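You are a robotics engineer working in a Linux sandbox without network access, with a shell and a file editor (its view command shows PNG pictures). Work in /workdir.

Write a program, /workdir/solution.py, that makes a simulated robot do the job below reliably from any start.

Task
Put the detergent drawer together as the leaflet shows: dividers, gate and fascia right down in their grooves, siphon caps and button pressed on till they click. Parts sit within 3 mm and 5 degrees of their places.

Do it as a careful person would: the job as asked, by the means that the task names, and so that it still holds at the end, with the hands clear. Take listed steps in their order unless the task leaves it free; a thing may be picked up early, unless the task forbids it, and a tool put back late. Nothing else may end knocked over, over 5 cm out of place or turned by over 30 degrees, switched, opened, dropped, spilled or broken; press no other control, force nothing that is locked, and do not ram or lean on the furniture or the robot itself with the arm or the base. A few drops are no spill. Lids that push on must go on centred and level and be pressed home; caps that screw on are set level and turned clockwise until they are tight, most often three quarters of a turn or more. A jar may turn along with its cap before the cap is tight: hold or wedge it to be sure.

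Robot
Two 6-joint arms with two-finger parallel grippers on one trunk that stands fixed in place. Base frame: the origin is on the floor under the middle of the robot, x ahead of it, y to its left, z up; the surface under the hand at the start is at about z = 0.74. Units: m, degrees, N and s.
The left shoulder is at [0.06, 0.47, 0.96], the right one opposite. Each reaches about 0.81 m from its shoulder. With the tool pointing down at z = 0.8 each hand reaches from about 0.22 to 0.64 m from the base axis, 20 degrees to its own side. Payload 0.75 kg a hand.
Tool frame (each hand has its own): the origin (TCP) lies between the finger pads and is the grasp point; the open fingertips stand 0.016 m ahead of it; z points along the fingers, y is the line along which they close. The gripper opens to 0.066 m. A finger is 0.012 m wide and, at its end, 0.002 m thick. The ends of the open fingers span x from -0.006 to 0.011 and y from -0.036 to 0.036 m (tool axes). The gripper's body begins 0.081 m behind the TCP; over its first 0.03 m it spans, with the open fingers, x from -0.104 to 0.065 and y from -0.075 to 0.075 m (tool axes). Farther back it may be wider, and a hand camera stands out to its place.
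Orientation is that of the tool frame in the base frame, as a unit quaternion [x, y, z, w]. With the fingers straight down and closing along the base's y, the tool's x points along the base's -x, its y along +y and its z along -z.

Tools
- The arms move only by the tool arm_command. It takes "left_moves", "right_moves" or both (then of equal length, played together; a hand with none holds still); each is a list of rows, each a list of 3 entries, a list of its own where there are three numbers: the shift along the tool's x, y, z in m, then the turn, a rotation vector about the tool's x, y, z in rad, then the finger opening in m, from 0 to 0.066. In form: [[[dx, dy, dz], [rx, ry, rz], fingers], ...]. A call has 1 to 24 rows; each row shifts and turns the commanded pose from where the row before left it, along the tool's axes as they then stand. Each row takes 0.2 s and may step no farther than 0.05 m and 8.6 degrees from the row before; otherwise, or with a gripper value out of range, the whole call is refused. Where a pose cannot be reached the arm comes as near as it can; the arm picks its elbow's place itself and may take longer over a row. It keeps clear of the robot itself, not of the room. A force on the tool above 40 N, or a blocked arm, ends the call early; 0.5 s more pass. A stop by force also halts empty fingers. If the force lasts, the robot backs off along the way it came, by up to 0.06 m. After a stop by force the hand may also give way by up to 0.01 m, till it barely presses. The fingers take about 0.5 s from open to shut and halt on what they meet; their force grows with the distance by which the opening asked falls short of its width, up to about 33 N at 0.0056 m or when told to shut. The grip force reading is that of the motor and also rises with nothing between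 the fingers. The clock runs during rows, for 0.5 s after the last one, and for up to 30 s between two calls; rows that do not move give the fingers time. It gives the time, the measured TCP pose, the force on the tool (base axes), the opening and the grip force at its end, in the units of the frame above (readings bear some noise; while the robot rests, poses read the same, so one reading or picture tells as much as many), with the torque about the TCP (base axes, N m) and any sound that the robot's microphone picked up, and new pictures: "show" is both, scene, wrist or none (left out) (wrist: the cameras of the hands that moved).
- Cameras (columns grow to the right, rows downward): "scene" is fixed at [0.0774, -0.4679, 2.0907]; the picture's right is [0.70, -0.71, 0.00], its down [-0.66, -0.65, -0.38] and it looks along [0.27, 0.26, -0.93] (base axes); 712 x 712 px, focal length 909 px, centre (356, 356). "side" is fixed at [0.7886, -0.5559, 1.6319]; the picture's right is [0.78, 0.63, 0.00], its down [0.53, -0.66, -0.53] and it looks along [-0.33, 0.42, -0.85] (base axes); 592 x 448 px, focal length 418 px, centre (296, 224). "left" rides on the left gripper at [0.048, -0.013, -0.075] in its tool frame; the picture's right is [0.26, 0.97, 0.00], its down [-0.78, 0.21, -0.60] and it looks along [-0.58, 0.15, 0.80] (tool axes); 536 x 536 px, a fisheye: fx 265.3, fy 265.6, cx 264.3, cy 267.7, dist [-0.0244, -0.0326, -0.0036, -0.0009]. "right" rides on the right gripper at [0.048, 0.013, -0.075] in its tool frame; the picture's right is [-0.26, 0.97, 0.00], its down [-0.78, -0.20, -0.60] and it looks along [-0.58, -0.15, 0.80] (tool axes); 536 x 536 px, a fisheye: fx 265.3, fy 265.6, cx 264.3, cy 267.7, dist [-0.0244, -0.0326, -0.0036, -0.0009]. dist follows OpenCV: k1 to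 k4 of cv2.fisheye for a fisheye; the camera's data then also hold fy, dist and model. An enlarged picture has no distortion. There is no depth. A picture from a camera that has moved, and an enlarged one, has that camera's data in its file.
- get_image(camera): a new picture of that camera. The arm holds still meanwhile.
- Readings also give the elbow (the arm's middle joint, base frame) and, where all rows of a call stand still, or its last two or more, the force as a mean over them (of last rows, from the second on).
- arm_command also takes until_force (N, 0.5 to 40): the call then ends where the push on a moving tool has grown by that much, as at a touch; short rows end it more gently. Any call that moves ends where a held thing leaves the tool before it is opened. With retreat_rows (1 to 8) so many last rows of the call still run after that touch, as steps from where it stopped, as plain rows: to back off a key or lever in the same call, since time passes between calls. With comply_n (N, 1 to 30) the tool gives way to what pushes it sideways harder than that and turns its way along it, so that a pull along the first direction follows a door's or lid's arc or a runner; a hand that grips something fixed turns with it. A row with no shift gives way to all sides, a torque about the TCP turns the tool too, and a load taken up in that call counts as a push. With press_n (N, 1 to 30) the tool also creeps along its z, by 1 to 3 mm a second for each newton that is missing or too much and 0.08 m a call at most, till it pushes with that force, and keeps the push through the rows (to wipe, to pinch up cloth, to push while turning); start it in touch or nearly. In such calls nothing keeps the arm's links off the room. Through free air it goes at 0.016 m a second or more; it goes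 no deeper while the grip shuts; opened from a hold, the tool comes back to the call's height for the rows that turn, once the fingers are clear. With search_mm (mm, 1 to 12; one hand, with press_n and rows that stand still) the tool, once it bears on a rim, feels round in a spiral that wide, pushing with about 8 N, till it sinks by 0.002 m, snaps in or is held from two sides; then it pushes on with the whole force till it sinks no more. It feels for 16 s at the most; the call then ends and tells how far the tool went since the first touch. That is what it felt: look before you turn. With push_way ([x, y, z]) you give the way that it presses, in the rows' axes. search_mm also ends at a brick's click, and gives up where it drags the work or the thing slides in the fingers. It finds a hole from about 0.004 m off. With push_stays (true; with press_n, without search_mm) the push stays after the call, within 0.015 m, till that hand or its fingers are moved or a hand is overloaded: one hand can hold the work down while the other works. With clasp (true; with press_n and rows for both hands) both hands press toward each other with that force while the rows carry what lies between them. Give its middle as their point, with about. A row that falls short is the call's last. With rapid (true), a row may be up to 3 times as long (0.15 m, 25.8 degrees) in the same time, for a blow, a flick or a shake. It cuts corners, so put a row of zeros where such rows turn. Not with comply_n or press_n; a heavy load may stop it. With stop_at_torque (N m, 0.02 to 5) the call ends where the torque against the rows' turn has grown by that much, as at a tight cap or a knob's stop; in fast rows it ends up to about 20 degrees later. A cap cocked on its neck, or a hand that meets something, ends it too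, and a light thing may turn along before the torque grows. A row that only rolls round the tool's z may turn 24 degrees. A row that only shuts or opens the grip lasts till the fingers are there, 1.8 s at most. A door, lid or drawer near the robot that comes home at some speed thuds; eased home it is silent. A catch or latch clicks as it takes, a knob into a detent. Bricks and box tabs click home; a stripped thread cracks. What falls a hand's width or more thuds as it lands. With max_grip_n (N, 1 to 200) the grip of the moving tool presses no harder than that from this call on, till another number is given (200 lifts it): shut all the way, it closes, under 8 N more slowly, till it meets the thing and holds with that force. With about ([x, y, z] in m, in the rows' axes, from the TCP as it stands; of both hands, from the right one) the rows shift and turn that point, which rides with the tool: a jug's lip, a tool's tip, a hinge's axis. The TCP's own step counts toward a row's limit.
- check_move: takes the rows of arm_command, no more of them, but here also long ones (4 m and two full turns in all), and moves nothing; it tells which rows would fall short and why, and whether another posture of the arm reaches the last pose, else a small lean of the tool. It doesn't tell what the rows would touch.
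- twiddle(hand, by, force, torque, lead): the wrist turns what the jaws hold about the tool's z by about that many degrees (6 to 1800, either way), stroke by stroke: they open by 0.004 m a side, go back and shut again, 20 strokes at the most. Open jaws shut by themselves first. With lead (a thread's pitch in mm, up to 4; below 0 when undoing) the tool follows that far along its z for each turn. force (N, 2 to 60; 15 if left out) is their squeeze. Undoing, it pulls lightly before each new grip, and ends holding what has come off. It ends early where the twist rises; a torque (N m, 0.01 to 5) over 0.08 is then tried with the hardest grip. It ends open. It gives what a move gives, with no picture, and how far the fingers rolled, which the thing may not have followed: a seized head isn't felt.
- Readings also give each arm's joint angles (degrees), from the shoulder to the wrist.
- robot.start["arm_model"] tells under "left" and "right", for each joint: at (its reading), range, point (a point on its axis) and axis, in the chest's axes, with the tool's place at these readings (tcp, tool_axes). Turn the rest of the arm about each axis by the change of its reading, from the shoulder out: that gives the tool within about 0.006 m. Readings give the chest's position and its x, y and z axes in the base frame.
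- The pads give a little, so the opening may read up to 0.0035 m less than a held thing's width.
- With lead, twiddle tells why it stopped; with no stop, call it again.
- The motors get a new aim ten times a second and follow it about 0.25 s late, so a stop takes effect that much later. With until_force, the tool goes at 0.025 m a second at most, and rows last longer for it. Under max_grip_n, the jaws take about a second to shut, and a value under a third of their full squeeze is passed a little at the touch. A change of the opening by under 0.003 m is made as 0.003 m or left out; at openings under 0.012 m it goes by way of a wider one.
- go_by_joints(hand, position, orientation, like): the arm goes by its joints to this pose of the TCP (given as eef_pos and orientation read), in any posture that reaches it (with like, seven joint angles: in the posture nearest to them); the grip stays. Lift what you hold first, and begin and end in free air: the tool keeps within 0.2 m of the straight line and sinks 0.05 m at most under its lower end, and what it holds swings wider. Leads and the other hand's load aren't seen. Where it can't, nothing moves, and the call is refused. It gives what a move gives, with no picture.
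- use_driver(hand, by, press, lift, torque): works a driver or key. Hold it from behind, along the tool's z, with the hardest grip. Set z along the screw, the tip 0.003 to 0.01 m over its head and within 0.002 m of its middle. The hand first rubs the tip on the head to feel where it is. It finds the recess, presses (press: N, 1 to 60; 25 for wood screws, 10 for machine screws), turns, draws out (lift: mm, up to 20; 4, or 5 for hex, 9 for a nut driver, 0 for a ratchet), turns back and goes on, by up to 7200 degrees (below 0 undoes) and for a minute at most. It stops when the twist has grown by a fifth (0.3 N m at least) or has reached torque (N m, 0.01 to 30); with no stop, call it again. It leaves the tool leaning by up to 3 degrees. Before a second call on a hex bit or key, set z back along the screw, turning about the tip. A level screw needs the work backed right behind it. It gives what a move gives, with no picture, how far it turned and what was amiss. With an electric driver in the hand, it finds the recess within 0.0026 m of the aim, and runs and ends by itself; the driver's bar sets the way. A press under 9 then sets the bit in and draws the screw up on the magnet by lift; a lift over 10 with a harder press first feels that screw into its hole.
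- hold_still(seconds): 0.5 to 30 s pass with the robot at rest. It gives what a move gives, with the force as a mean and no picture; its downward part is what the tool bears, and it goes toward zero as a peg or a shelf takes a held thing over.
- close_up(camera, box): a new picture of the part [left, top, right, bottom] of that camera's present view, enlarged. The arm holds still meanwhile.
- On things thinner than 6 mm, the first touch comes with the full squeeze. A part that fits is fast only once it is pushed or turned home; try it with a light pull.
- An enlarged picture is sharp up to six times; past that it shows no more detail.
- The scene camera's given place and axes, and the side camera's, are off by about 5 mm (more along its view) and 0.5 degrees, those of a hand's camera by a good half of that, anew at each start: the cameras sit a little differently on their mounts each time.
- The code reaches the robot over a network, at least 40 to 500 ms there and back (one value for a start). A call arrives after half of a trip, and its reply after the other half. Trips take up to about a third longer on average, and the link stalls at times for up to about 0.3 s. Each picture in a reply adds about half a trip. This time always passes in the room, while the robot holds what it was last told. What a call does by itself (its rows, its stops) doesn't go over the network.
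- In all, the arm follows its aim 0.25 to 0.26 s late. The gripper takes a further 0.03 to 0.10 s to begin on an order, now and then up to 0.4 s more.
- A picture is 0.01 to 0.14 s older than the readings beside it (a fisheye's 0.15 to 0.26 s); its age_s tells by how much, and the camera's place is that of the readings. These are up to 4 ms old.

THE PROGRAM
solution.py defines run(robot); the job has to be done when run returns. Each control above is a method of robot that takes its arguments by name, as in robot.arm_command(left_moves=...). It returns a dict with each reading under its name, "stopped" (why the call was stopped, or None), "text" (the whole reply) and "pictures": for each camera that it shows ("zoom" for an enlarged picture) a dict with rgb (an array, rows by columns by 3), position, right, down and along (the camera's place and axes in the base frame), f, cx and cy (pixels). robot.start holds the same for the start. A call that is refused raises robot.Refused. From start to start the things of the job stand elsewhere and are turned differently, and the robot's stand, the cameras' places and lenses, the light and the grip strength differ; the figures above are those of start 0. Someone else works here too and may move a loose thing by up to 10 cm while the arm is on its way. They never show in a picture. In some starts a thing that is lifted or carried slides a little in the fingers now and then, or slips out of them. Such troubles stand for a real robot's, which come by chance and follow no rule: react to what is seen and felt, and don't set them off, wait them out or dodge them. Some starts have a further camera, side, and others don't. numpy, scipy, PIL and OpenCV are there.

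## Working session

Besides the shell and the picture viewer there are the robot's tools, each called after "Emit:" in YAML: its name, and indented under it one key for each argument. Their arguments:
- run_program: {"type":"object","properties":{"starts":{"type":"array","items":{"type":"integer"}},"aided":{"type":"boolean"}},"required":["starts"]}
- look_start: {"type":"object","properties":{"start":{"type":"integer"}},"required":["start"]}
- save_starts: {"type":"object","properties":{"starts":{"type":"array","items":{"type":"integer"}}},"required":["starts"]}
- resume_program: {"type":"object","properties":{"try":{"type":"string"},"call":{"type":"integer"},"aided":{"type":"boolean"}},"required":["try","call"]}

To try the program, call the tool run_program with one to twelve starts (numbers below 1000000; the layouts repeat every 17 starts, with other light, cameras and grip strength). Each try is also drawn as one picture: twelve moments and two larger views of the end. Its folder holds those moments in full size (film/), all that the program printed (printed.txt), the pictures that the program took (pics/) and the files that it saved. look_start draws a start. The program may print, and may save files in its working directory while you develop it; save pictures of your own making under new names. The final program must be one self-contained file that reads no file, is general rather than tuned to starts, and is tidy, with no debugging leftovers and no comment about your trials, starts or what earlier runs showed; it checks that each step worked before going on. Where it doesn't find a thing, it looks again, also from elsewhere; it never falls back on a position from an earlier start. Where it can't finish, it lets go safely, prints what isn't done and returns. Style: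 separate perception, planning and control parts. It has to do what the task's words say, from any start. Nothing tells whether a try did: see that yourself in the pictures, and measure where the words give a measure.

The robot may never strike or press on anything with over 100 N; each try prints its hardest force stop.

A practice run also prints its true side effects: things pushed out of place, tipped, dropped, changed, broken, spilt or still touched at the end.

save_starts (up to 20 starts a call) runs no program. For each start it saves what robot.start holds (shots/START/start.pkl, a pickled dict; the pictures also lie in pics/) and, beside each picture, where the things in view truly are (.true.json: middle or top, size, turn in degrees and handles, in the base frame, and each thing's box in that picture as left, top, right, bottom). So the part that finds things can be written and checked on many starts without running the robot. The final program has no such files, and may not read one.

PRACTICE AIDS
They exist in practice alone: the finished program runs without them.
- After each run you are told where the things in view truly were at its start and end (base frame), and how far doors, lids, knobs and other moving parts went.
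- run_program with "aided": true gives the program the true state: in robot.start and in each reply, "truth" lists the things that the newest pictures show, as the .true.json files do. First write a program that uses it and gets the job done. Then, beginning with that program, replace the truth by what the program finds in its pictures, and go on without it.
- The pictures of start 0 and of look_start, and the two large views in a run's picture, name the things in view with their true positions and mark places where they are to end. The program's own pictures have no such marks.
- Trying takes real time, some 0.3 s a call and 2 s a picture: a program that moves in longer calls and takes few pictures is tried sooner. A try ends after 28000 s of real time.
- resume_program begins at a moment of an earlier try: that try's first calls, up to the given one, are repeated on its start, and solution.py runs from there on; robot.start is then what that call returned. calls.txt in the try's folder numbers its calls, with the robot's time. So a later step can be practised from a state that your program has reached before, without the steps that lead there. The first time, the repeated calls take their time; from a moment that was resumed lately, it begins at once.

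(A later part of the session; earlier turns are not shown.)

```bash
cd /workdir && cat src/27_gripper.py src/30_edges.py
```

```text
# ======================================================================================
# The gripper, and the ways it can hold things (millimetres)
# ======================================================================================

WIDEST = 0.066
FINGERTIP = np.array([2.8, 0, 16]) * MM
DOWN = np.diag([-1.0, 1.0, -1.0])


def finger_corners(side, half_gap, grown=0.0):
    tip = box((-2.2 - grown, 7.9 + grown), (-grown, 1.65 + grown), (16 + grown,))
    root = box((-22.9 - grown, 20.2 + grown), (5.7 - grown, 27.5 + grown), (-44,))
    return [(x, side * (half_gap + y), z) for x, y, z in tip + root]


def finger_shapes(width):
    """What the fingers hide from the hand's camera."""
    half_gap = max(width / 2 / MM, 0.5) - 0.5
    roots = [box((-25, 27), (side * half_gap, side * (half_gap + 45)), (-65, -41)) for side in (-1, 1)]
    return solids("robot", *(finger_corners(side, half_gap, 0.7) for side in (-1, 1)), *roots)


def lattice(corners, counts):
    """Points on the skin of a warped box, whose corners come in the order that box() gives."""
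    shares = np.stack(np.meshgrid(*(np.linspace(0, 1, n) for n in counts), indexing="ij"), -1).reshape(-1, 3)
    shares = shares[((shares == 0) | (shares == 1)).any(1)]
    weights = [np.where(corner, shares, 1 - shares).prod(1) for corner in itertools.product((0, 1), repeat=3)]
    return np.transpose(weights) @ np.array(corners) * MM


FINGER_POINTS = np.vstack([lattice(finger_corners(side, 0), (19, 5, 2)) for side in (-1, 1)])
FINGER_SIDES = np.repeat([-1.0, 1.0], len(FINGER_POINTS) // 2)
HAND_POINTS = np.vstack([lattice(box((-30, 30), (-62, 62), (-70, -44)), (6, 11, 2)),
                         lattice(box((-35, 45), (-75, 75), (-95, -70)), (7, 13, 2)),
                         lattice(box((45, 66), (-28, 28), (-90, -62)), (3, 6, 3)),
                         lattice(box((-104, -35), (-24, 24), (-135, -88)), (7, 5, 4)),
                         lattice(box((-40, 40), (-40, 40), (-240, -95)), (4, 4, 7))])


def pinches(point, closing, width, inset=8, approach=-Z, tilts=np.arange(-45, 46, 7.5), penalty=0.0):
    """Grips whose pads meet at a point, so far in from the fingertips, leaning about the closing line."""
    grips = []
    for tilt, y in itertools.product(tilts, (closing, -closing)):
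        z = rot(closing, tilt) @ approach
        R = np.c_[np.cross(y, z), y, z]
        grips.append((pose(np.array(point) * MM - R @ (FINGERTIP - Z * inset * MM), R), width * MM, penalty))
    return grips


ALL_ROUND = np.arange(-180, 180, 7.5)
PINCHES = {
    "drawer": [grip for s in (-1, 1) for grip in
               sum((pinches((x, 56.5 * s, 38), Y, 3) for x in (-80, -58, 14, 62)), [])
               + sum((pinches((113.5 * s, y, 38), X, 3) for y in (-28, 28)), [])],
    "long divider": pinches((14, 0, 35), Y, 3, 9) + pinches((-56, 0, 35), Y, 3, 9, penalty=0.5)
                    + pinches((58, 0, 35), Y, 3, 9, penalty=0.5),
    "short divider": pinches((0, 0, 35), Y, 3, 9),
    "gate": pinches((0, 0, 42), Y, 3, 9),
    "cap": pinches((0, 0, 29), Y, 16, 5, tilts=np.arange(-90, 91, 7.5)),
    "cover": pinches((0, 0, 16), Y, 5.6, 4.5) + pinches((0, 0, 17), Y, 5.6, 3.5, penalty=0.3),
    "button": pinches((0, 0, 20), Y, 22, 4.5, tilts=np.arange(-90, 91, 7.5))
              + pinches((0, 0, 20), X, 16, 4.5, tilts=np.arange(-90, 91, 7.5)),
    "fascia": pinches((-6, 0, 62), X, 12, 7),
}


class Grips:
    """Tool poses in a thing's frame, the widths they hold, and how little they are liked."""

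    def __init__(self, poses, widths, penalties):
        self.poses, self.widths, self.penalties = poses, widths, penalties

    def __getitem__(self, rows):
        return Grips(self.poses[rows], self.widths[rows], self.penalties[rows])

    def __len__(self):
        return len(self.widths)


def all_grips(name):
    grips = [(turn @ T, width, penalty) for turn in KINDS[name].twins for T, width, penalty in PINCHES[name]]
    return Grips(*(np.array(column) for column in zip(*grips)))


GRIPS = {name: all_grips(name) for name in PINCHES}
# ======================================================================================
# Perception: fitting shapes to the edges in pictures
# ======================================================================================

TONES = ("other", "white", "blue", "green", "orange", "grey", "wood", "peg", "hole", "robot", "finger")
TONE = {name: i for i, name in enumerate(TONES)}
LIGHTNESS = np.array([0.33, 0.95, 0.45, 0.40, 0.50, np.nan, 0.62, 0.33, np.nan, np.nan, 0.05])


class Frame:
    """A pose relative to a parent frame (or the room), with how well it is known."""

    def __init__(self, T, parent=None, spread=None):
        self.T, self.parent = T.copy(), parent
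        self.expected, self.information = None, None
        if spread is not None:
            self.expect(spread)

    def expect(self, spread, T=None):
        """Lets fits move the frame; spread is in mm and degrees along its own axes."""
        if T is not None:
            self.T = T.copy()
        sigma = np.asarray(spread, float) * MM_DEG
        self.expected, self.information = self.T.copy(), np.diag(sigma ** -2.0)

    def world(self):
        return self.T if self.parent is None else self.parent.world() @ self.T

    def chain(self):
        return [self] + (self.parent.chain() if self.parent else [])


class Body:
    """Solids that ride on a frame."""

    def __init__(self, solids, frame):
        self.solids, self.frame = solids, frame

    def middle(self):
        return apply(self.frame.world(), self.solids[0].centre)


class View:
    """One undistorted picture, and the frame of the camera that took it."""

    def __init__(self, picture, frame):
        self.frame, self.f = frame, picture["f"]
        self.centre = np.array([picture["cx"], picture["cy"]]) - 0.5
        self.rgb = picture["rgb"]
        self.image = cv2.GaussianBlur(self.rgb.astype(np.float32), (0, 0), 0.7)
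        self.size = np.array(self.rgb.shape[1::-1])
        self.blockers = []

    def project(self, points):
        local = apply(inverse(self.frame.world()), points)
        return local[..., :2] / np.maximum(local[..., 2:], 1e-3) * self.f + self.centre

    def rays(self, pixels):
        plane = (np.asarray(pixels, float) - self.centre) / self.f
        local = np.concatenate([plane, np.ones(plane.shape[:-1] + (1,))], -1)
        return unit(local) @ self.frame.world()[:3, :3].T

    def contains(self, pixels, margin=2):
        return ((pixels >= margin) & (pixels <= self.size - 1 - margin)).all(-1)

    def sample(self, pixels, image=None):
        image = self.image if image is None else image
        grid = pixels.reshape(len(pixels), -1, 2).astype(np.float32)
        values = cv2.remap(image, grid[..., 0], grid[..., 1], cv2.INTER_LINEAR,
                           borderMode=cv2.BORDER_REPLICATE)
        return values.reshape(pixels.shape[:-1] + image.shape[2:])


def cast(bodies, origin, rays):
    """What each ray meets first: distance, tone, surface normal and the body's index."""
    depth = np.full(len(rays), np.inf)
    tone, owner = np.zeros(len(rays), int), np.full(len(rays), -1)
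    normal = np.tile(Z, (len(rays), 1))
    for index, body in enumerate(bodies):
        T = body.frame.world()
        local_origin, local_rays = apply(inverse(T), origin), rays @ T[:3, :3]
        for solid in body.solids:
            towards = solid.centre - local_origin
            slack = towards @ towards - solid.radius ** 2
            close = np.flatnonzero(local_rays @ towards >= np.sqrt(slack) if slack > 0
                                   else np.ones(len(rays), bool))
            if not len(close):
                continue
            t, face = solid.cast(local_origin, local_rays[close])
            nearer = t < depth[close]
            hit = close[nearer]
            depth[hit], tone[hit], owner[hit] = t[nearer], TONE[solid.tone], index
            normal[hit] = solid.normals[face[nearer]] @ T[:3, :3].T
    return depth, tone, normal, owner


def tone_match(tone, colours):
    """How well colours (..., 3) suit the tones of their rows, from 0 to 1."""
    r, g, b = np.moveaxis(colours + 6.0, -1, 0)
    blue = ramp(b / r, 1.05, 1.4)
    green = ramp(g / np.maximum(r, b), 1.08, 1.3)
    orange = ramp(r / g, 1.5, 1.8) * ramp(r / b, 2.4, 3.2)
    plain = 1 - np.maximum(np.maximum(blue, green), orange)
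    pale = ramp(b / r, 0.55, 0.75)
    by_tone = {"blue": blue, "green": green, "orange": orange, "grey": plain * pale,
               "white": plain * (0.3 + 0.7 * pale) * ramp(g, 35, 70),
               "wood": plain * (1 - ramp(b / r, 0.72, 0.9))}
    match = np.ones(r.shape)
    for name, value in by_tone.items():
        rows = tone == TONE[name]
        match[rows] = value[rows]
    return match


class Edges:
    """Points on the edges of a body that a view should show, and what the view has there."""

    def __init__(self, view, body, bodies, spacing, reach):
        self.view, self.body = view, body
        self._choose_points(spacing)
        if len(self.points):
            self._keep_visible([b for b in bodies if b is not body] + view.blockers, reach)
        if len(self.points):
            self._read_profiles(reach)

    def _choose_points(self, spacing):
        view, T = self.view, self.body.frame.world()
        eye = apply(inverse(T), view.frame.world()[:3, 3])
        ends, source = [], []
        for number, solid in enumerate(self.body.solids):
            facing = (solid.normals @ eye > solid.offsets)[solid.edge_faces]
            pair = solid.normals[solid.edge_faces]
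            sharp = (pair[:, 0] * pair[:, 1]).sum(1) < 0.85
            shown = np.flatnonzero((facing[:, 0] != facing[:, 1]) | (facing.all(1) & sharp))
            ends.append(solid.corners[solid.edges[shown]])
            source.append(np.c_[np.full(len(shown), number), shown])
        ends, source = np.concatenate(ends), np.concatenate(source)
        pixels = view.project(apply(T, ends))
        length = np.minimum(norm(pixels[:, 1] - pixels[:, 0], axis=1), 2500)
        counts = np.round(np.where(length > 2.5, np.maximum(length / spacing, 1), 0)).astype(int)
        edge = np.repeat(np.arange(len(ends)), counts)
        rank = np.arange(len(edge)) - np.repeat(np.cumsum(counts) - counts, counts)
        self.share, self.source = (rank + 0.5) / counts[edge], source[edge]
        along = ends[edge, 1] - ends[edge, 0]
        self.points = ends[edge, 0] + self.share[:, None] * along
        self.weight = np.minimum(length[edge] / counts[edge] / spacing, 1.0)
        self.pixels = view.project(apply(T, self.points))
        tangent = unit(view.project(apply(T, self.points + 1e-4 * unit(along))) - self.pixels)
        self.normal = np.c_[-tangent[:, 1], tangent[:, 0]]
        ahead = apply(inverse(view.frame.world()) @ T, self.points)[:, 2] > 0.02
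        self._keep(view.contains(self.pixels, 4) & ahead)

    def _keep(self, rows):
        for name in ("points", "pixels", "normal", "weight", "share", "source"):
            setattr(self, name, getattr(self, name)[rows])

    def _keep_visible(self, others, reach):
        view, count = self.view, len(self.points)
        eye = view.frame.world()[:3, 3]
        distance = norm(apply(self.body.frame.world(), self.points) - eye, axis=1)
        sides = np.concatenate([self.pixels - 0.25 * self.normal, self.pixels + 0.25 * self.normal])
        depth, tone, normal, owner = (a.reshape((2, count) + a.shape[1:]) for a in
                                      cast([self.body] + others, eye, view.rays(sides)))
        slack = np.maximum(0.4 * MM, 3 * distance / view.f)
        seen = (depth > distance - slack).all(0) & (owner == 0).any(0)
        step = (depth.max(0) > distance + 3 * slack)
        crease = (normal[0] * normal[1]).sum(1) < 0.85
        keep = seen & (step | crease | (tone[0] != tone[1])) & (tone != TONE["robot"]).all(0)
        shade = LIGHTNESS[tone] * (0.6 + 0.4 * np.clip(normal[..., 2], 0, 1))
        contrast = np.nan_to_num(np.log(shade[1] / shade[0]))
        self._keep(keep)
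        self.tones = tone[:, keep]
        self.polarity = np.where(np.abs(contrast) > 0.4, np.sign(contrast), 0)[keep]
        outline = self.tones[0] != self.tones[1]
        self.weight = self.weight * np.where(outline, 1.0, 0.5)
        self.outline = outline

    def _read_profiles(self, reach):
        view = self.view
        self.pitch = max(1.0, reach / 16)
        image = view.image if self.pitch < 1.5 else cv2.GaussianBlur(view.image, (0, 0), 0.5 * self.pitch)
        count = int(np.ceil(reach / self.pitch)) + 2
        offsets = np.arange(-count, count + 1) * self.pitch
        line = self.pixels[:, None] + offsets[:, None] * self.normal[:, None]
        tangent = np.c_[self.normal[:, 1], -self.normal[:, 0]][:, None] * 1.5 * self.pitch
        back, middle, ahead = (view.sample(line + k * tangent, image) for k in (-1, 0, 1))
        colours = (back + middle + ahead) / 3
        level = colours.mean(2)
        scale = 25.0 + (level[:, 1:-3] + level[:, 3:-1]) / 2
        change = (colours[:, 3:-1] - colours[:, 1:-3]) / scale[..., None]
        lengthwise = norm((ahead - back)[:, 2:-2], axis=2) / scale / 1.5
        strength = np.maximum(norm(change, axis=2) - 1.5 * lengthwise, 0)
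        wrong_way = change.sum(2) * self.polarity[:, None] < 0
        suits = (tone_match(self.tones[0], colours[:, :-4]) * tone_match(self.tones[1], colours[:, 4:]))
        for side, beyond in ((0, colours[:, 4:]), (1, colours[:, :-4])):
            vivid = np.isin(self.tones[side], [TONE[t] for t in ("blue", "green", "orange")]) & self.outline
            suits *= 1 - 0.8 * vivid[:, None] * tone_match(self.tones[side], beyond) ** 2 * (self.pitch > 1.5)
            wrong_way[vivid] = False
        slope = norm(colours[:, 3:-1] - colours[:, 1:-3], axis=2)
        left, centre, right = slope[:, :-2], slope[:, 1:-1], slope[:, 2:]
        peak = (centre > left) & (centre >= right)
        fine = 0.5 * (left - right) / np.minimum(left - 2 * centre + right, -1e-6)
        quality = strength ** 2 / (strength ** 2 + 0.12 ** 2) * (0.1 + 0.9 * suits)
        quality = (quality * np.where(wrong_way, 0.1, 1) * view.contains(line[:, 2:-2]))[:, 1:-1] * peak
        best = np.argsort(-quality, axis=1)[:, :5]
        self.quality = np.take_along_axis(quality, best, 1)
        self.found = np.take_along_axis(offsets[3:-3] + self.pitch * np.clip(fine, -0.5, 0.5), best, 1)

    def offsets(self, T=None):
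        """How far the points now lie, along their normals, from where they were laid out."""
        T = self.body.frame.world() if T is None else T
        return ((self.view.project(apply(T, self.points)) - self.pixels) * self.normal).sum(1)

    def pull(self, sigma):
        """For each point: how far its edge is away in pixels, and how much that is to be trusted."""
        miss = self.found - self.offsets()[:, None]
        belief = self.quality * np.exp(-0.5 * (miss / sigma) ** 2)
        total = belief.sum(1) + 1e-9
        return (belief * miss).sum(1) / total, self.weight * total / (total + 0.15)

    def support(self, sigma=1.0):
        """For each point, from 0 to 1, how clearly the picture has an edge right there."""
        miss = self.found - self.offsets()[:, None]
        return (self.quality * np.exp(-0.5 * (miss / sigma) ** 2)).max(1)

    def jacobian(self, frame):
        """Change of the offsets with a nudge of the frame."""
        sign = (frame in self.body.frame.chain()) - (frame in self.view.frame.chain())
        if not sign:
            return np.zeros((len(self.points), 6))
        camera, F = self.view.frame.world(), frame.world()
        world = apply(self.body.frame.world(), self.points)
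        local = apply(inverse(camera), world)
        depth = np.maximum(local[:, 2:], 1e-3)
        gradient = np.c_[self.normal, -(self.normal * local[:, :2]).sum(1, keepdims=True) / depth]
        gradient = (gradient * self.view.f / depth) @ camera[:3, :3].T @ F[:3, :3]
        return sign * np.c_[gradient, np.cross(apply(inverse(F), world), gradient)]


def lay_out(views, targets, others, spacing, reach):
    """Edges of all targets in all views; reach is in metres at the target."""
    result = []
    for view, body in itertools.product(views, targets):
        distance = norm(body.middle() - view.frame.world()[:3, 3])
        pixels = float(np.clip(reach * view.f / distance, 4, 110))
        edges = Edges(view, body, dict.fromkeys([*targets, *others]), spacing, pixels)
        if len(edges.points):
            edges.reach = pixels
            result.append(edges)
    return result


def improve(groups, frames, pulls):
    """One Gauss-Newton step of the frames; pulls holds each group's misses and their weights."""
    size = 6 * len(frames)
    information, gradient = np.zeros((size, size)), np.zeros(size)
    for edges, (miss, weight) in zip(groups, pulls):
        J = np.hstack([edges.jacobian(frame) for frame in frames])
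        information += (J * weight[:, None]).T @ J
        gradient += J.T @ (weight * miss)
    for k, frame in enumerate(frames):
        block = slice(6 * k, 6 * k + 6)
        information[block, block] += frame.information
        gradient[block] -= frame.information @ difference(frame.expected, frame.T)
    for frame, step in zip(frames, np.linalg.solve(information, gradient).reshape(-1, 6)):
        frame.T = nudged(frame.T, step)
    return information


def settle(groups, frames, shares):
    """Draws the edges onto what was found, over a shrinking range."""
    for share in shares:
        pulls = []
        for edges in groups:
            sigma = max(share * edges.reach, 0.9 * edges.pitch)
            miss, trust = edges.pull(sigma)
            pulls.append((miss, trust / (sigma ** 2 * max(1.0, trust.sum() / 60))))
        information = improve(groups, frames, pulls)
    return information


def sweep(view, groups, reach, roll, count=3):
    """The best few shifts, turns and scalings in the picture of all these edges together."""
    pixels, normal, weight = (np.concatenate([getattr(g, name) for g in groups]) for name in ("pixels", "normal", "weight"))
    centre, chosen = pixels.mean(0), slice(None, None, len(pixels) // 250 + 1)
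    pixels, normal, weight = pixels[chosen] - centre, normal[chosen], weight[chosen]
    cell = max(reach / 30, 2.0)
    span, size = int(reach / cell) + 1, np.percentile(norm(pixels, axis=1), 80)
    small = cv2.resize(np.log(view.image + 25), None, fx=1 / cell, fy=1 / cell, interpolation=cv2.INTER_AREA)
    across, down = (cv2.Sobel(small, cv2.CV_32F, k, 1 - k) / 4 for k in (1, 0))
    maps = np.array([norm(across * np.cos(a) + down * np.sin(a), axis=2) for a in np.arange(8) * np.pi / 8])
    maps = np.maximum(maps - np.roll(maps, 4, 0), 0)
    maps = ndimage.gaussian_filter(maps / (maps + 0.15), (0, 0.8, 0.8))
    margin = 2 * span + 2
    maps = np.pad(maps, ((0, 0), (margin, margin), (margin, margin)), constant_values=maps.mean())
    turns = int(np.radians(roll) * size / cell / 2)
    found = []
    for angle, scale in itertools.product(np.arange(-turns, turns + 1) * 2 * cell / size, (0.95, 1, 1.05)):
        M = scale * np.array([[np.cos(angle), -np.sin(angle)], [np.sin(angle), np.cos(angle)]])
        cells = np.round((pixels @ M.T + centre + 0.5) / cell - 0.5).astype(int) + margin - span
        cells = np.clip(cells, 0, np.array(maps.shape[:0:-1]) - 2 * span - 1)
        bins = np.round((np.arctan2(normal[:, 1], normal[:, 0]) + angle) * 8 / np.pi).astype(int) % 8
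        total = sum(w * maps[k, y:y + 2 * span + 1, x:x + 2 * span + 1] for (x, y), k, w in zip(cells, bins, weight))
        for _ in range(count):
            _, best, _, at = cv2.minMaxLoc(total)
            cv2.circle(total, at, 3, 0.0, -1)
            found.append((best, M, (np.array(at) - span) * cell))
    kept = []
    for _, M, shift in sorted(found, key=lambda match: -match[0]):
        if len(kept) < count and all(norm(shift - s) + size * norm(M - N, 2) > 4 * cell for N, s in kept):
            kept.append((M, shift))
    return [[((g.pixels - centre) @ (M - np.eye(2)).T + shift) for g in groups] for M, shift in kept], cell


def search(view, targets, frames, others, reach, roll):
    """Like fit, for edges that may lie far off: up to reach (m at the targets) and roll (degrees)."""
    groups = lay_out([view], targets, others, 11, 0)
    start, best = [frame.T for frame in frames], None
    if not groups:
        return
    distance = np.median([norm(g.body.middle() - view.frame.world()[:3, 3]) for g in groups])
    matches, cell = sweep(view, groups, min(reach * view.f / distance, 250), roll)
    for moves in matches:
        for frame, T in zip(frames, start):
            frame.T = T
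        for _ in range(4):
            improve(groups, frames, [((move * g.normal).sum(1) - g.offsets(), g.weight / (4 * cell) ** 2)
                                     for g, move in zip(groups, moves)])
        outcome = fit([view], targets, frames, others, 3 * cell * distance / view.f, 0.002)
        merit = sum(outcome.merit(target) for target in targets)
        if best is None or merit > best[0]:
            best = merit, [frame.T for frame in frames]
    for frame, T in zip(frames, best[1]):
        frame.T = T


def fit(views, targets, frames, others=(), reach=0.004, finest=0.0011):
    """Moves the frames till the targets' edges lie on those of the views, coarse to fine."""
    reaches = [reach]
    while reaches[-1] > finest:
        reaches.append(reaches[-1] / 2.5)
    for r in reaches:
        groups = lay_out(views, targets, others, 7 if r == reaches[-1] else 11, r)
        information = settle(groups, frames, (0.5, 0.5, 0.4, 0.3, 0.25, 0.2, 0.15, 0.15))
    return Fit(groups, frames, information)


class Fit:
    """The outcome of a fit."""

    def __init__(self, groups, frames, information):
        self.groups, self.frames = groups, frames
        self.covariance = np.linalg.inv(information)

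    def amount(self, body):
        return sum(g.weight.sum() for g in self.groups if g.body is body)

    def score(self, body):
        """The share of the body's expected edges that the pictures bear out."""
        met = sum((g.weight * g.support(1.2 * g.pitch)).sum() for g in self.groups if g.body is body)
        return met / (self.amount(body) + 3)

    def merit(self, body):
        """Edges borne out less edges missed: for choosing between rival poses."""
        return (self.score(body) - 0.22) * (self.amount(body) + 3)

    def spread(self, frame):
        k = 6 * self.frames.index(frame)
        return np.sqrt(np.diag(self.covariance)[k:k + 6]) / MM_DEG
```

```bash
cd /workdir && cat src/35_calibration.py src/40_cameras.py src/45_survey.py
```

```text
class Calibration:
    """Learns where a tool truly is, given its readings, from what its camera sees.

    The error is a sum of joint offsets, offsets fixed in the room and in the tool, a part that
    drifts as the posture changes, and play, which any small move may change.
    """

    STEADY = np.r_[np.radians([1.0, 1.2, 1.5, 3.0, 3.0, 3.0]), [0.012, 0.012, 0.008], np.radians([0.7] * 3),
                   np.full(3, 0.003), np.radians([0.7] * 3)]
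    DRIFT = np.r_[np.full(3, 0.0018), np.radians([0.6] * 3)]
    PLAY = np.r_[np.full(3, 0.0006), np.radians([0.3] * 3)]

    def __init__(self, kinematics, q):
        self.kinematics, self.q = kinematics, q
        self.state = np.zeros(30)
        self.covariance = np.diag(np.r_[self.STEADY, self.DRIFT, self.PLAY] ** 2)

    def _fading(self, q):
        way = np.degrees(norm(q - self.q))
        return np.r_[np.ones(18), np.full(6, np.exp(-way / 60)), np.full(6, np.exp(-way / 1.5))]

    def _basis(self, q):
        R = self.kinematics.forward(q)[:3, :3]
        room = np.kron(np.eye(2), R.T)
        J = self.kinematics.jacobian(q)
        return np.hstack([J, room, np.eye(6), room, room])

    def error(self, q):
        return self._basis(q) @ (self.state * self._fading(q))

    def true_pose(self, q):
        return nudged(self.kinematics.forward(q), self.error(q))

    def joints_for(self, T):
        """The joint readings at which the tool truly stands at T."""
        q = self.kinematics.solve(T)
        for _ in range(5):
            q = self.kinematics.solve(T @ inverse(nudged(np.eye(4), self.error(q))))
        return q

    def move_to(self, q):
        fading = self._fading(q)
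        fresh = np.r_[np.zeros(18), self.DRIFT, self.PLAY] ** 2 * (1 - fading ** 2)
        self.state = self.state * fading
        self.covariance = self.covariance * np.outer(fading, fading) + np.diag(fresh)
        self.q = q

    def uncertainty(self):
        A = self._basis(self.q)
        return A @ self.covariance @ A.T

    def learn(self, T, covariance):
        """Takes in a fit of the tool's pose that began from this calibration's own belief."""
        A, prior = self._basis(self.q), self.uncertainty()
        gain = self.covariance @ A.T @ np.linalg.inv(prior)
        self.state = self.state + gain @ (difference(self.kinematics.forward(self.q), T) - A @ self.state)
        self.covariance = self.covariance - 0.97 * gain @ (prior - covariance) @ gain.T
# ======================================================================================
# Perception: cameras
# ======================================================================================

def camera_pose(picture):
    u, _, vt = np.linalg.svd(np.c_[picture["right"], picture["down"], picture["along"]])
    return pose(picture["position"], u @ vt)


class FixedCamera:
    """A camera in the room; stitches enlarged pictures into one sharp view of a region."""

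    def __init__(self, robot, name):
        self.robot, self.name = robot, name
        self.frame = Frame(camera_pose(robot.start["pictures"][name]), spread=(4, 4, 9, 0.4, 0.4, 0.1))

    def view(self, region, zoom=3):
        """A view of the convex region spanned by these points."""
        picture = self.robot.get_image(camera=self.name)["pictures"][self.name]
        whole = View(picture, self.frame)
        wanted = np.zeros(whole.rgb.shape[:2], np.uint8)
        cv2.fillConvexPoly(wanted, cv2.convexHull(np.round(whole.project(region)).astype(np.int32)), 1)
        canvas = cv2.resize(whole.rgb, None, fx=zoom, fy=zoom, interpolation=cv2.INTER_CUBIC).astype(np.float32)
        sharp = dict(f=picture["f"] * zoom, cx=picture["cx"] * zoom, cy=picture["cy"] * zoom)
        width, height = whole.size // zoom + 2
        rows = np.flatnonzero(wanted.any(1))
        for top in self._starts(rows, height, whole.size[1]):
            columns = np.flatnonzero(wanted[top:top + height].any(0))
            for left in self._starts(columns, width, whole.size[0]):
                part = [int(v) for v in (left, top, left + width, top + height)]
                self._paste(canvas, sharp, self.robot.close_up(camera=self.name, box=part)["pictures"]["zoom"])
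        return View(dict(sharp, rgb=canvas), self.frame)

    @staticmethod
    def _starts(indices, size, limit):
        if not len(indices):
            return []
        count = (indices[-1] - indices[0]) // size + 1
        first = (indices[0] + indices[-1] + 1 - count * size) // 2
        return np.clip(first + size * np.arange(count), 0, limit - size)

    @staticmethod
    def _paste(canvas, camera, tile):
        """Lays a tile on the canvas; a tile that is exposed for longer only adds its fine detail."""
        scale = camera["f"] / tile["f"]
        corner = np.array([camera["cx"], camera["cy"]]) - scale * np.array([tile["cx"], tile["cy"]])
        low = np.maximum(np.ceil(corner), 0).astype(int)
        high = np.minimum(corner + scale * np.array(tile["rgb"].shape[1::-1]), canvas.shape[1::-1]).astype(int)
        warp = np.c_[np.eye(2) * scale, corner - low + (scale - 1) / 2]
        patch = cv2.warpAffine(tile["rgb"].astype(np.float32), warp, tuple(int(v) for v in high - low),
                               flags=cv2.INTER_CUBIC, borderMode=cv2.BORDER_REPLICATE)
        old = canvas[low[1]:high[1], low[0]:high[0]]
        patch = np.maximum(patch, 0) + 1
        gain = np.median((old[::5, ::5] + 1) / patch[::5, ::5], axis=(0, 1))
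        if gain.mean() < 1:
            gain = cv2.GaussianBlur(old + 1, (0, 0), 3) / cv2.GaussianBlur(patch, (0, 0), 3)
        old[:] = patch * gain


class HandCamera:
    """The fisheye on a gripper; it is used through its enlarged, undistorted pictures."""

    FIELD = 190

    def __init__(self, robot, side, tool_frame, reading):
        self.robot, self.side = robot, side
        self.lens = robot.start["pictures"][side]
        self.nominal = inverse(reading) @ camera_pose(self.lens)
        self.frame = Frame(self.nominal, tool_frame, spread=(3, 3, 3, 0.35, 0.35, 0.35))

    def _fisheye(self, points):
        local = apply(inverse(self.frame.world()), points)
        angle = np.minimum(np.arctan2(norm(local[:, :2], axis=1), local[:, 2]), 1.2)[:, None]
        radius = angle * (1 + (self.lens["dist"] * angle ** np.array([2, 4, 6, 8])).sum(1, keepdims=True))
        return unit(local[:, :2]) * radius * self.lens["f"]

    def view(self, points, width):
        """A view that takes in these points as far as it can, and the tool's reading at the time."""
        pixels = np.clip(self._fisheye(points), -270, 270)
        half = np.clip(np.ptp(pixels, axis=0).max() / 2, 50, self.FIELD)
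        middle = (pixels.min(0) + pixels.max(0)) / 2
        while norm(np.abs(middle) + half) > self.FIELD * np.sqrt(2) + 1:
            middle, half = middle * 0.97, max(half * 0.99, 50)
        middle = middle + (self.lens["cx"], self.lens["cy"])
        part = [int(v) for v in np.clip(np.r_[middle - half, middle + half], 0, 535)]
        picture = self.robot.close_up(camera=self.side, box=part)["pictures"]["zoom"]
        view = View(picture, self.frame)
        view.blockers = [Body(finger_shapes(width), self.frame.parent)]
        return view, camera_pose(picture) @ inverse(self.nominal)

    def find_mount(self, views, widths):
        """Places the camera on the tool by the outlines of the fingers in these views."""
        tool, groups = self.frame.parent, []
        for reach in (0.009, 0.005, 0.002, 0.001):
            groups = []
            for view, width in zip(views, widths):
                view.blockers = []
                fingers = Body(solids("finger", *(finger_corners(side, width / 2 / MM) for side in (-1, 1))), tool)
                for edges in lay_out([view], [fingers], [], 6, reach):
                    edges.weight = edges.weight * edges.outline * (edges.points[:, 2] > -0.02)
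                    groups.append(edges)
            settle(groups, [self.frame], (0.5, 0.5, 0.4, 0.3, 0.2, 0.15))
        score = sum((g.weight * g.support(1.5)).sum() for g in groups) / sum(g.weight.sum() for g in groups)
        note("mount", self.side, round(score, 2), difference(self.nominal, self.frame.T) / MM_DEG)  #DEV
        if score < 0.4:
            self.frame.T = self.nominal
        return score >= 0.4
# ======================================================================================
# Perception: finding the things on the table
# ======================================================================================

class Thing(Body):
    """One of the things of the job, and where it is believed to be."""

    def __init__(self, name, T):
        self.name, self.kind = name, KINDS[name]
        super().__init__(self.kind.solids, Frame(T))
        self.seated, self.held, self.score = False, False, 0.0

    def pose(self):
        return self.frame.world()

    def middle(self):
        return apply(self.pose(), self.kind.centre)

    def corners(self):
        return apply(self.pose(), self.kind.corners)

    def attach(self, parent, T):
        self.frame.parent, self.frame.T = parent, T.copy()

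    def loosen(self, shift, tilt, lift, turn):
        """Lets fits move it about its middle: mm sideways, degrees of tilt, mm up, degrees round z."""
        self.loosen_about(pose(self.middle()), (shift, shift, lift, tilt, tilt, turn))

    def loosen_about(self, pivot, spread):
        """Lets fits move it, by so many mm and degrees, along and about the axes of a pose."""
        self.frame.expect(np.ones(6))
        R, arm = pivot[:3, :3].T @ self.pose()[:3, :3], apply(inverse(self.pose()), pivot[:3, 3])
        at_pivot = np.block([[R, R @ np.cross(np.eye(3), arm).T], [np.zeros((3, 3)), R]])
        self.frame.information = at_pivot.T @ np.diag((np.array(spread) * MM_DEG) ** -2.0) @ at_pivot

    def square_up(self):
        """A round thing that lies is rolled, in the mind only, till its y is level."""
        if self.kind.turns > 4 and abs(self.pose()[2, 2]) < 0.8:
            self.frame.T = self.frame.T @ pose(rotation=rot(Z, heading(self.pose()[2, :2])))


def ground(boards, points):
    """Height of the table, or of a board on it, under each point."""
    height = np.full(len(points), TABLE)
    for board in boards:
        local = apply(inverse(board.pose()), points)
        height[(np.abs(local[:, :2]) < board.solids[0].corners.max(0)[:2]).all(1)] = TABLE + BOARD
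    return height


def come_to_rest(kind, T, boards):
    """T set down on the table and the boards; over a board's edge it tips."""
    points, middle = apply(T, kind.skin), apply(T, kind.centre)
    floor = ground(boards, points)
    if floor.min() < floor.max():
        sunk = np.c_[points[:, :2] - middle[:2], floor - points[:, 2]]
        planes = ConvexHull(sunk, qhull_options="QJ").equations
        planes = planes[planes[:, 2] > 0.8]
        if len(planes):
            normal = planes[np.argmin(-planes[:, 3] / planes[:, 2]), :3]
            T = turned(T, exp_rot(np.cross(Z, normal)), middle)
            points = apply(T, kind.skin)
    return shifted(T, Z * (ground(boards, points) - points[:, 2]).max())


class Chart:
    """A view laid flat on the table, with a map of where it shows each tone."""

    LOW, HIGH, CELL = np.array([0.1, -0.75]), np.array([0.95, 0.65]), 0.001

    def __init__(self, view):
        self.eye = view.frame.world()[:3, 3]
        x, y = np.meshgrid(*(np.arange(a, b, self.CELL) for a, b in zip(self.LOW, self.HIGH)))
        points = np.stack([x, y, np.full_like(x, TABLE + BOARD)], -1)
        pixels = view.project(points)
        self.seen = view.contains(pixels) & (apply(inverse(view.frame.world()), points)[..., 2] > 0.02)
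        r, g, b = np.moveaxis(view.sample(pixels) + 6, -1, 0)
        warm = self.seen & (b < 0.8 * r) & (g < 0.95 * r) & (b > 0.4 * r)
        wood = np.median((b / r)[warm]) if warm.any() else 0.65
        blue, green = ramp(b / r, 1.2, 1.45), ramp(g / np.maximum(r, b), 1.06, 1.2)
        pale = ramp(b / r / wood, 1.1, 1.25) * (1 - blue) * (1 - green)
        table = self._table(warm & (pale < 0.5), x, y)
        light = np.log(g / np.median(g[table]))
        self.light = light.astype(np.float32)
        maps = {"blue": blue, "green": green, "orange": ramp(r / g, 1.35, 1.65) * ramp(r / b * wood, 1.7, 2.1),
                "white": pale * ramp(light, -0.6, 0.1), "grey": pale * (1 - ramp(light, 0.5, 0.8)),
                "yellow": ramp(g / b * wood, 1.4, 1.7) * ramp(g / r, 0.7, 0.75)}
        self.maps = {tone: (values * (table if tone in ("white", "grey") else self.seen)).astype(np.float32)
                     for tone, values in maps.items()}

    def _table(self, wooden, x, y):
        """The cells of the table top; notes the line x = edge[0] + edge[1] * y of its near edge."""
        wooden = cv2.morphologyEx(wooden.astype(np.uint8), cv2.MORPH_OPEN, np.ones((15, 15), np.uint8))
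        outlines = cv2.findContours(wooden, cv2.RETR_EXTERNAL, cv2.CHAIN_APPROX_SIMPLE)[0]
        self.edge = np.array([self.LOW[0], 0.0])
        if not outlines:
            return self.seen
        outline = max(outlines, key=cv2.contourArea)
        table = cv2.drawContours(np.zeros(wooden.shape, np.uint8), [outline], 0, 1, -1)
        rows = np.flatnonzero(table.any(1))[::10]
        line = stats.siegelslopes(x[rows, table[rows].argmax(1)], y[rows, 0])
        if abs(line.slope) < 0.1:
            self.edge = np.array([line.intercept, line.slope])
        cv2.fillConvexPoly(table, cv2.convexHull(outline), 1)
        return (table > 0) & self.seen & (x > self.edge[0] + self.edge[1] * y + 0.004)

    def cells(self, points):
        """Where points show on the chart, as column and row."""
        share = (TABLE + BOARD - self.eye[2]) / np.minimum(points[:, 2:] - self.eye[2], -0.02)
        return (self.eye[:2] + share * (points[:, :2] - self.eye[:2]) - self.LOW) / self.CELL

    def point(self, cell, height):
        flat = np.r_[self.LOW + np.asarray(cell) * self.CELL, TABLE + BOARD]
        return self.eye + (flat - self.eye) * (height - self.eye[2]) / (flat[2] - self.eye[2])

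    def strike_out(self, body, margin=4):
        corners = apply(body.frame.world(), np.concatenate([solid.corners for solid in body.solids]))
        hull = cv2.convexHull(np.round(self.cells(corners)).astype(np.int32))
        for values in self.maps.values():
            cv2.fillConvexPoly(values, hull, 0.0)
            cv2.polylines(values, [hull], True, 0.0, 2 * margin)

    def blobs(self, tone, least, count=4):
        """The cells of the largest patches of a tone."""
        mask = cv2.morphologyEx((self.maps[tone] > 0.5).astype(np.uint8), cv2.MORPH_CLOSE, np.ones((5, 5), np.uint8))
        _, labels, sizes, _ = cv2.connectedComponentsWithStats(mask)
        order = 1 + np.argsort(-sizes[1:, cv2.CC_STAT_AREA])[:count]
        return [np.argwhere(labels == k)[:, ::-1] for k in order if sizes[k, cv2.CC_STAT_AREA] >= least]

    def cloth(self):
        """A body that surely holds the yellow cloth, if there is one."""
        for cells in self.blobs("yellow", 8000, 1):
            outline = cv2.approxPolyDP(cv2.convexHull(cells.astype(np.int32)), 4, True)[:, 0]
            rim = [self.point(cell, TABLE + 0.015) for cell in outline]
            middle = np.mean(rim, 0)
            corners = [p + Z * h for p in rim for h in (-0.015, 0.02)] + [(p + middle) / 2 + Z * 0.07 for p in rim]
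            return Body([Solid(np.array(corners) / MM, "other")], Frame(np.eye(4)))

    def board_guesses(self, kind, count):
        """Flat poses at which the board's outline runs along a step up in brightness."""
        step = 3
        light = cv2.resize(self.light, None, fx=1 / step, fy=1 / step, interpolation=cv2.INTER_AREA)
        side = int(norm(light.shape))
        a, b = np.round(kind.corners.max(0)[:2] / self.CELL / step).astype(int)
        found = []
        for yaw in np.arange(0, 180, 1.5):
            warp = cv2.getRotationMatrix2D((light.shape[1] / 2, light.shape[0] / 2), yaw, 1)
            warp[:, 2] += (side - np.array(light.shape[::-1])) / 2
            upright = cv2.warpAffine(light, warp, (side, side))
            quality = 0
            for axis, half, length in ((1, a, (1, 2 * b)), (0, b, (2 * a, 1))):
                rise = np.roll(upright, -1, axis) - np.roll(upright, 1, axis)
                for sense in (1, -1):
                    quality = quality + np.roll(cv2.blur(np.clip(sense * rise / 0.25, -0.3, 1), length), sense * half, axis)
            for _ in range(2):
                _, best, _, at = cv2.minMaxLoc(quality)
                cv2.circle(quality, at, int(a), 0.0, -1)
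                cell = cv2.invertAffineTransform(warp) @ np.r_[at, 1] * step + (step - 1) / 2
                found.append((best / 4, flat_pose(*self.point(cell, TABLE + BOARD)[:2], TABLE, yaw)))
        return self._distinct(kind, sorted(found, key=lambda guess: -guess[0]), count)

    def leaflet_guesses(self):
        """Poses that put the leaflet's foot on a side of the largest white patch."""
        found = []
        for cells in self.blobs("white", 20000, 1):
            hull = cv2.approxPolyDP(cv2.convexHull(cells.astype(np.int32)), 6, True)[:, 0]
            hull = np.array([self.point(cell, TABLE) for cell in hull])
            for a, b in zip(hull, np.roll(hull, -1, 0)):
                inward = unit(np.cross(Z, b - a))
                inward *= np.sign(inward @ (hull.mean(0) - a))
                if norm(b - a) > 0.15 and inward[0] > 0.5:
                    for foot in (a + 0.21 * unit(b - a), b - 0.21 * unit(b - a)):
                        found.append(pose(foot + 0.096 * inward, np.c_[np.cross(inward, Z), inward, Z]))
        return found

    def guesses(self, kind, boards, count):
        """Resting poses whose outline best matches the map of the thing's tone."""
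        step = 1 if kind.radius < 0.05 else 2
        values = cv2.resize(self.maps[kind.tone], None, fx=1 / step, fy=1 / step, interpolation=cv2.INTER_AREA)
        half = int(1.25 * kind.radius / self.CELL / step) + 6
        values = cv2.copyMakeBorder(values, 2 * half, 2 * half, 2 * half, 2 * half, cv2.BORDER_CONSTANT)
        found = []
        for cells in self.blobs(kind.tone, 1500 * kind.radius):
            low, high = cells.min(0) // step, cells.max(0) // step + 1
            window = values[low[1] + half:high[1] + 3 * half, low[0] + half:high[0] + 3 * half]
            spot = self.point(cells.mean(0), TABLE + BOARD)
            floor = ground(boards, spot[None])[0]
            for rest in kind.rests:
                span = 360 / (kind.turns if rest[2, 2] > 0.5 else 1)
                for yaw in np.arange(0, span, min(0.25 / kind.radius, 10)):
                    T = kind.resting(rot(Z, yaw) @ rest, *spot[:2], floor)
                    middle = apply(T, kind.centre)
                    template = self._template(kind, T, self.cells(middle[None])[0], step, half)
                    _, best, _, at = cv2.minMaxLoc(cv2.matchTemplate(window, template, cv2.TM_CCORR))
                    there = self.point((low + at) * step + (step - 1) / 2, middle[2])
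                    found.append((best, shifted(T, there - middle)))
        return self._distinct(kind, sorted(found, key=lambda guess: -guess[0]), count)

    def _template(self, kind, T, centre, step, half):
        """Rewards the tone within the thing's outline, most on its top, and none of it around."""
        whole, top = np.zeros((2, 2 * half + 1, 2 * half + 1), np.uint8)
        summit = apply(T, kind.corners)[:, 2].max()
        for solid in kind.solids:
            corners = apply(T, solid.corners)
            for mask, points in ((whole, corners), (top, corners[corners[:, 2] > summit - 0.013])):
                if len(points):
                    cells = (self.cells(points) - centre) / step + half
                    cv2.fillConvexPoly(mask, cv2.convexHull(np.round(cells * 8).astype(np.int32)), 1, shift=3)
        around = cv2.dilate(whole, np.ones((7, 7), np.uint8)) - whole
        return sum(weight * mask / max(mask.sum(), 1)
                   for weight, mask in ((0.5, whole), (0.5, top), (-1.0, around))).astype(np.float32)

    @staticmethod
    def _distinct(kind, ranked, count):
        kept = []
        for quality, T in ranked:
            if len(kept) == count or quality < max(0.12, 0.6 * ranked[0][0]):
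                break
            if all(gap(T, other)[1] > 25 or gap(T, other)[0] > 0.6 * kind.radius for other in kept):
                kept.append(T)
        return kept


def best_fit(views, thing, guesses, others, reach=0.006):
    """Tries the thing at each guess and leaves it at the best; tells that one's score."""
    best = (-np.inf, 0.0, thing.frame.T)
    for T in guesses:
        thing.frame.T = T
        if thing.name in FURNITURE:
            thing.loosen(15, 0.05, 0.05, 5)
        else:
            thing.loosen(8, 3, 1, 8)
        outcome = fit(views, [thing], [thing.frame], others, reach)
        if outcome.merit(thing) > best[0]:
            best = (outcome.merit(thing), outcome.score(thing), thing.frame.T)
    thing.frame.T = best[2]
    return best[1]


def find(name, view, chart, known):
    """The thing of that name which the view shows beside the known ones, or None."""
    kind, boards = KINDS[name], [t for t in known if t.kind.tone == "wood"]
    if name == "leaflet":
        guesses = chart.leaflet_guesses()
    elif kind.tone == "wood":
        guesses = chart.board_guesses(kind, 3)
    elif name == "drawer":
        guesses = [shifted(T, Z * (TABLE - T[2, 3])) for T in chart.guesses(kind, boards, 4)]
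    else:
        guesses = [come_to_rest(kind, T, boards) for T in chart.guesses(kind, boards, 4)]
    if name in ("short divider", "gate"):
        guesses += [board.pose() @ flat_pose(x * MM, y * MM, BOARD, 90) for board in boards
                    if board.name == "divider board" for x, y in RAILS]
    guesses = [T for T in guesses if all(norm(apply(T, kind.centre) - t.middle()) > 0.3 * kind.radius
                                         for t in known if t.kind.tone != "wood" or kind.tone == "wood")]
    if not guesses:
        return None
    thing = Thing(name, guesses[0])
    best_fit([view], thing, guesses, known, 0.012 if name in FURNITURE else 0.005)
    T, middle = thing.pose(), thing.middle()
    turns = (0, 90, 180, 270) if kind.tone == "wood" else (0,) if name == "leaflet" else (0, 180)
    twins = [turned(T, rot(Z, turn), middle) for turn in turns]
    if name not in FURNITURE:
        twins = [T] + [come_to_rest(kind, turned(twin, level(twin), middle), boards) for twin in twins]
    thing.score = best_fit([view], thing, twins, known, 0.012 if kind.tone == "wood" else 0.004)
    note("find", name, round(thing.score, 2))  #DEV
    return thing if thing.score > (0.1 if name == "leaflet" else 0.27) else None


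def find_all(names, view, chart, known):
    """Adds what it finds to the known things; of rivals for a place the clearer one gets it."""
    for _, group in itertools.groupby(names, lambda name: KINDS[name].tone):
        wanted = list(group)
        while wanted:
            found = [find(name, view, chart, known) for name in dict.fromkeys(wanted)]
            wanted = [name for name in wanted if any(thing and thing.name == name for thing in found)]
            fresh = []
            for thing in sorted(filter(None, found), key=lambda thing: -thing.score):
                if all(norm(thing.middle() - t.middle()) > thing.kind.radius + t.kind.radius for t in fresh):
                    fresh.append(thing)
                    wanted.remove(thing.name)
                    if thing.kind.tone != "wood":
                        chart.strike_out(thing, 15 if thing.name == "leaflet" else 4)
            known += fresh


def level(T):
    """The smallest turn that makes one of T's axes upright."""
    axis = T[:3, np.argmax(np.abs(T[2, :3]))]
    across = np.cross(axis * np.sign(axis[2]), Z)
    return exp_rot(unit(across) * np.arcsin(min(norm(across), 1.0)))
```

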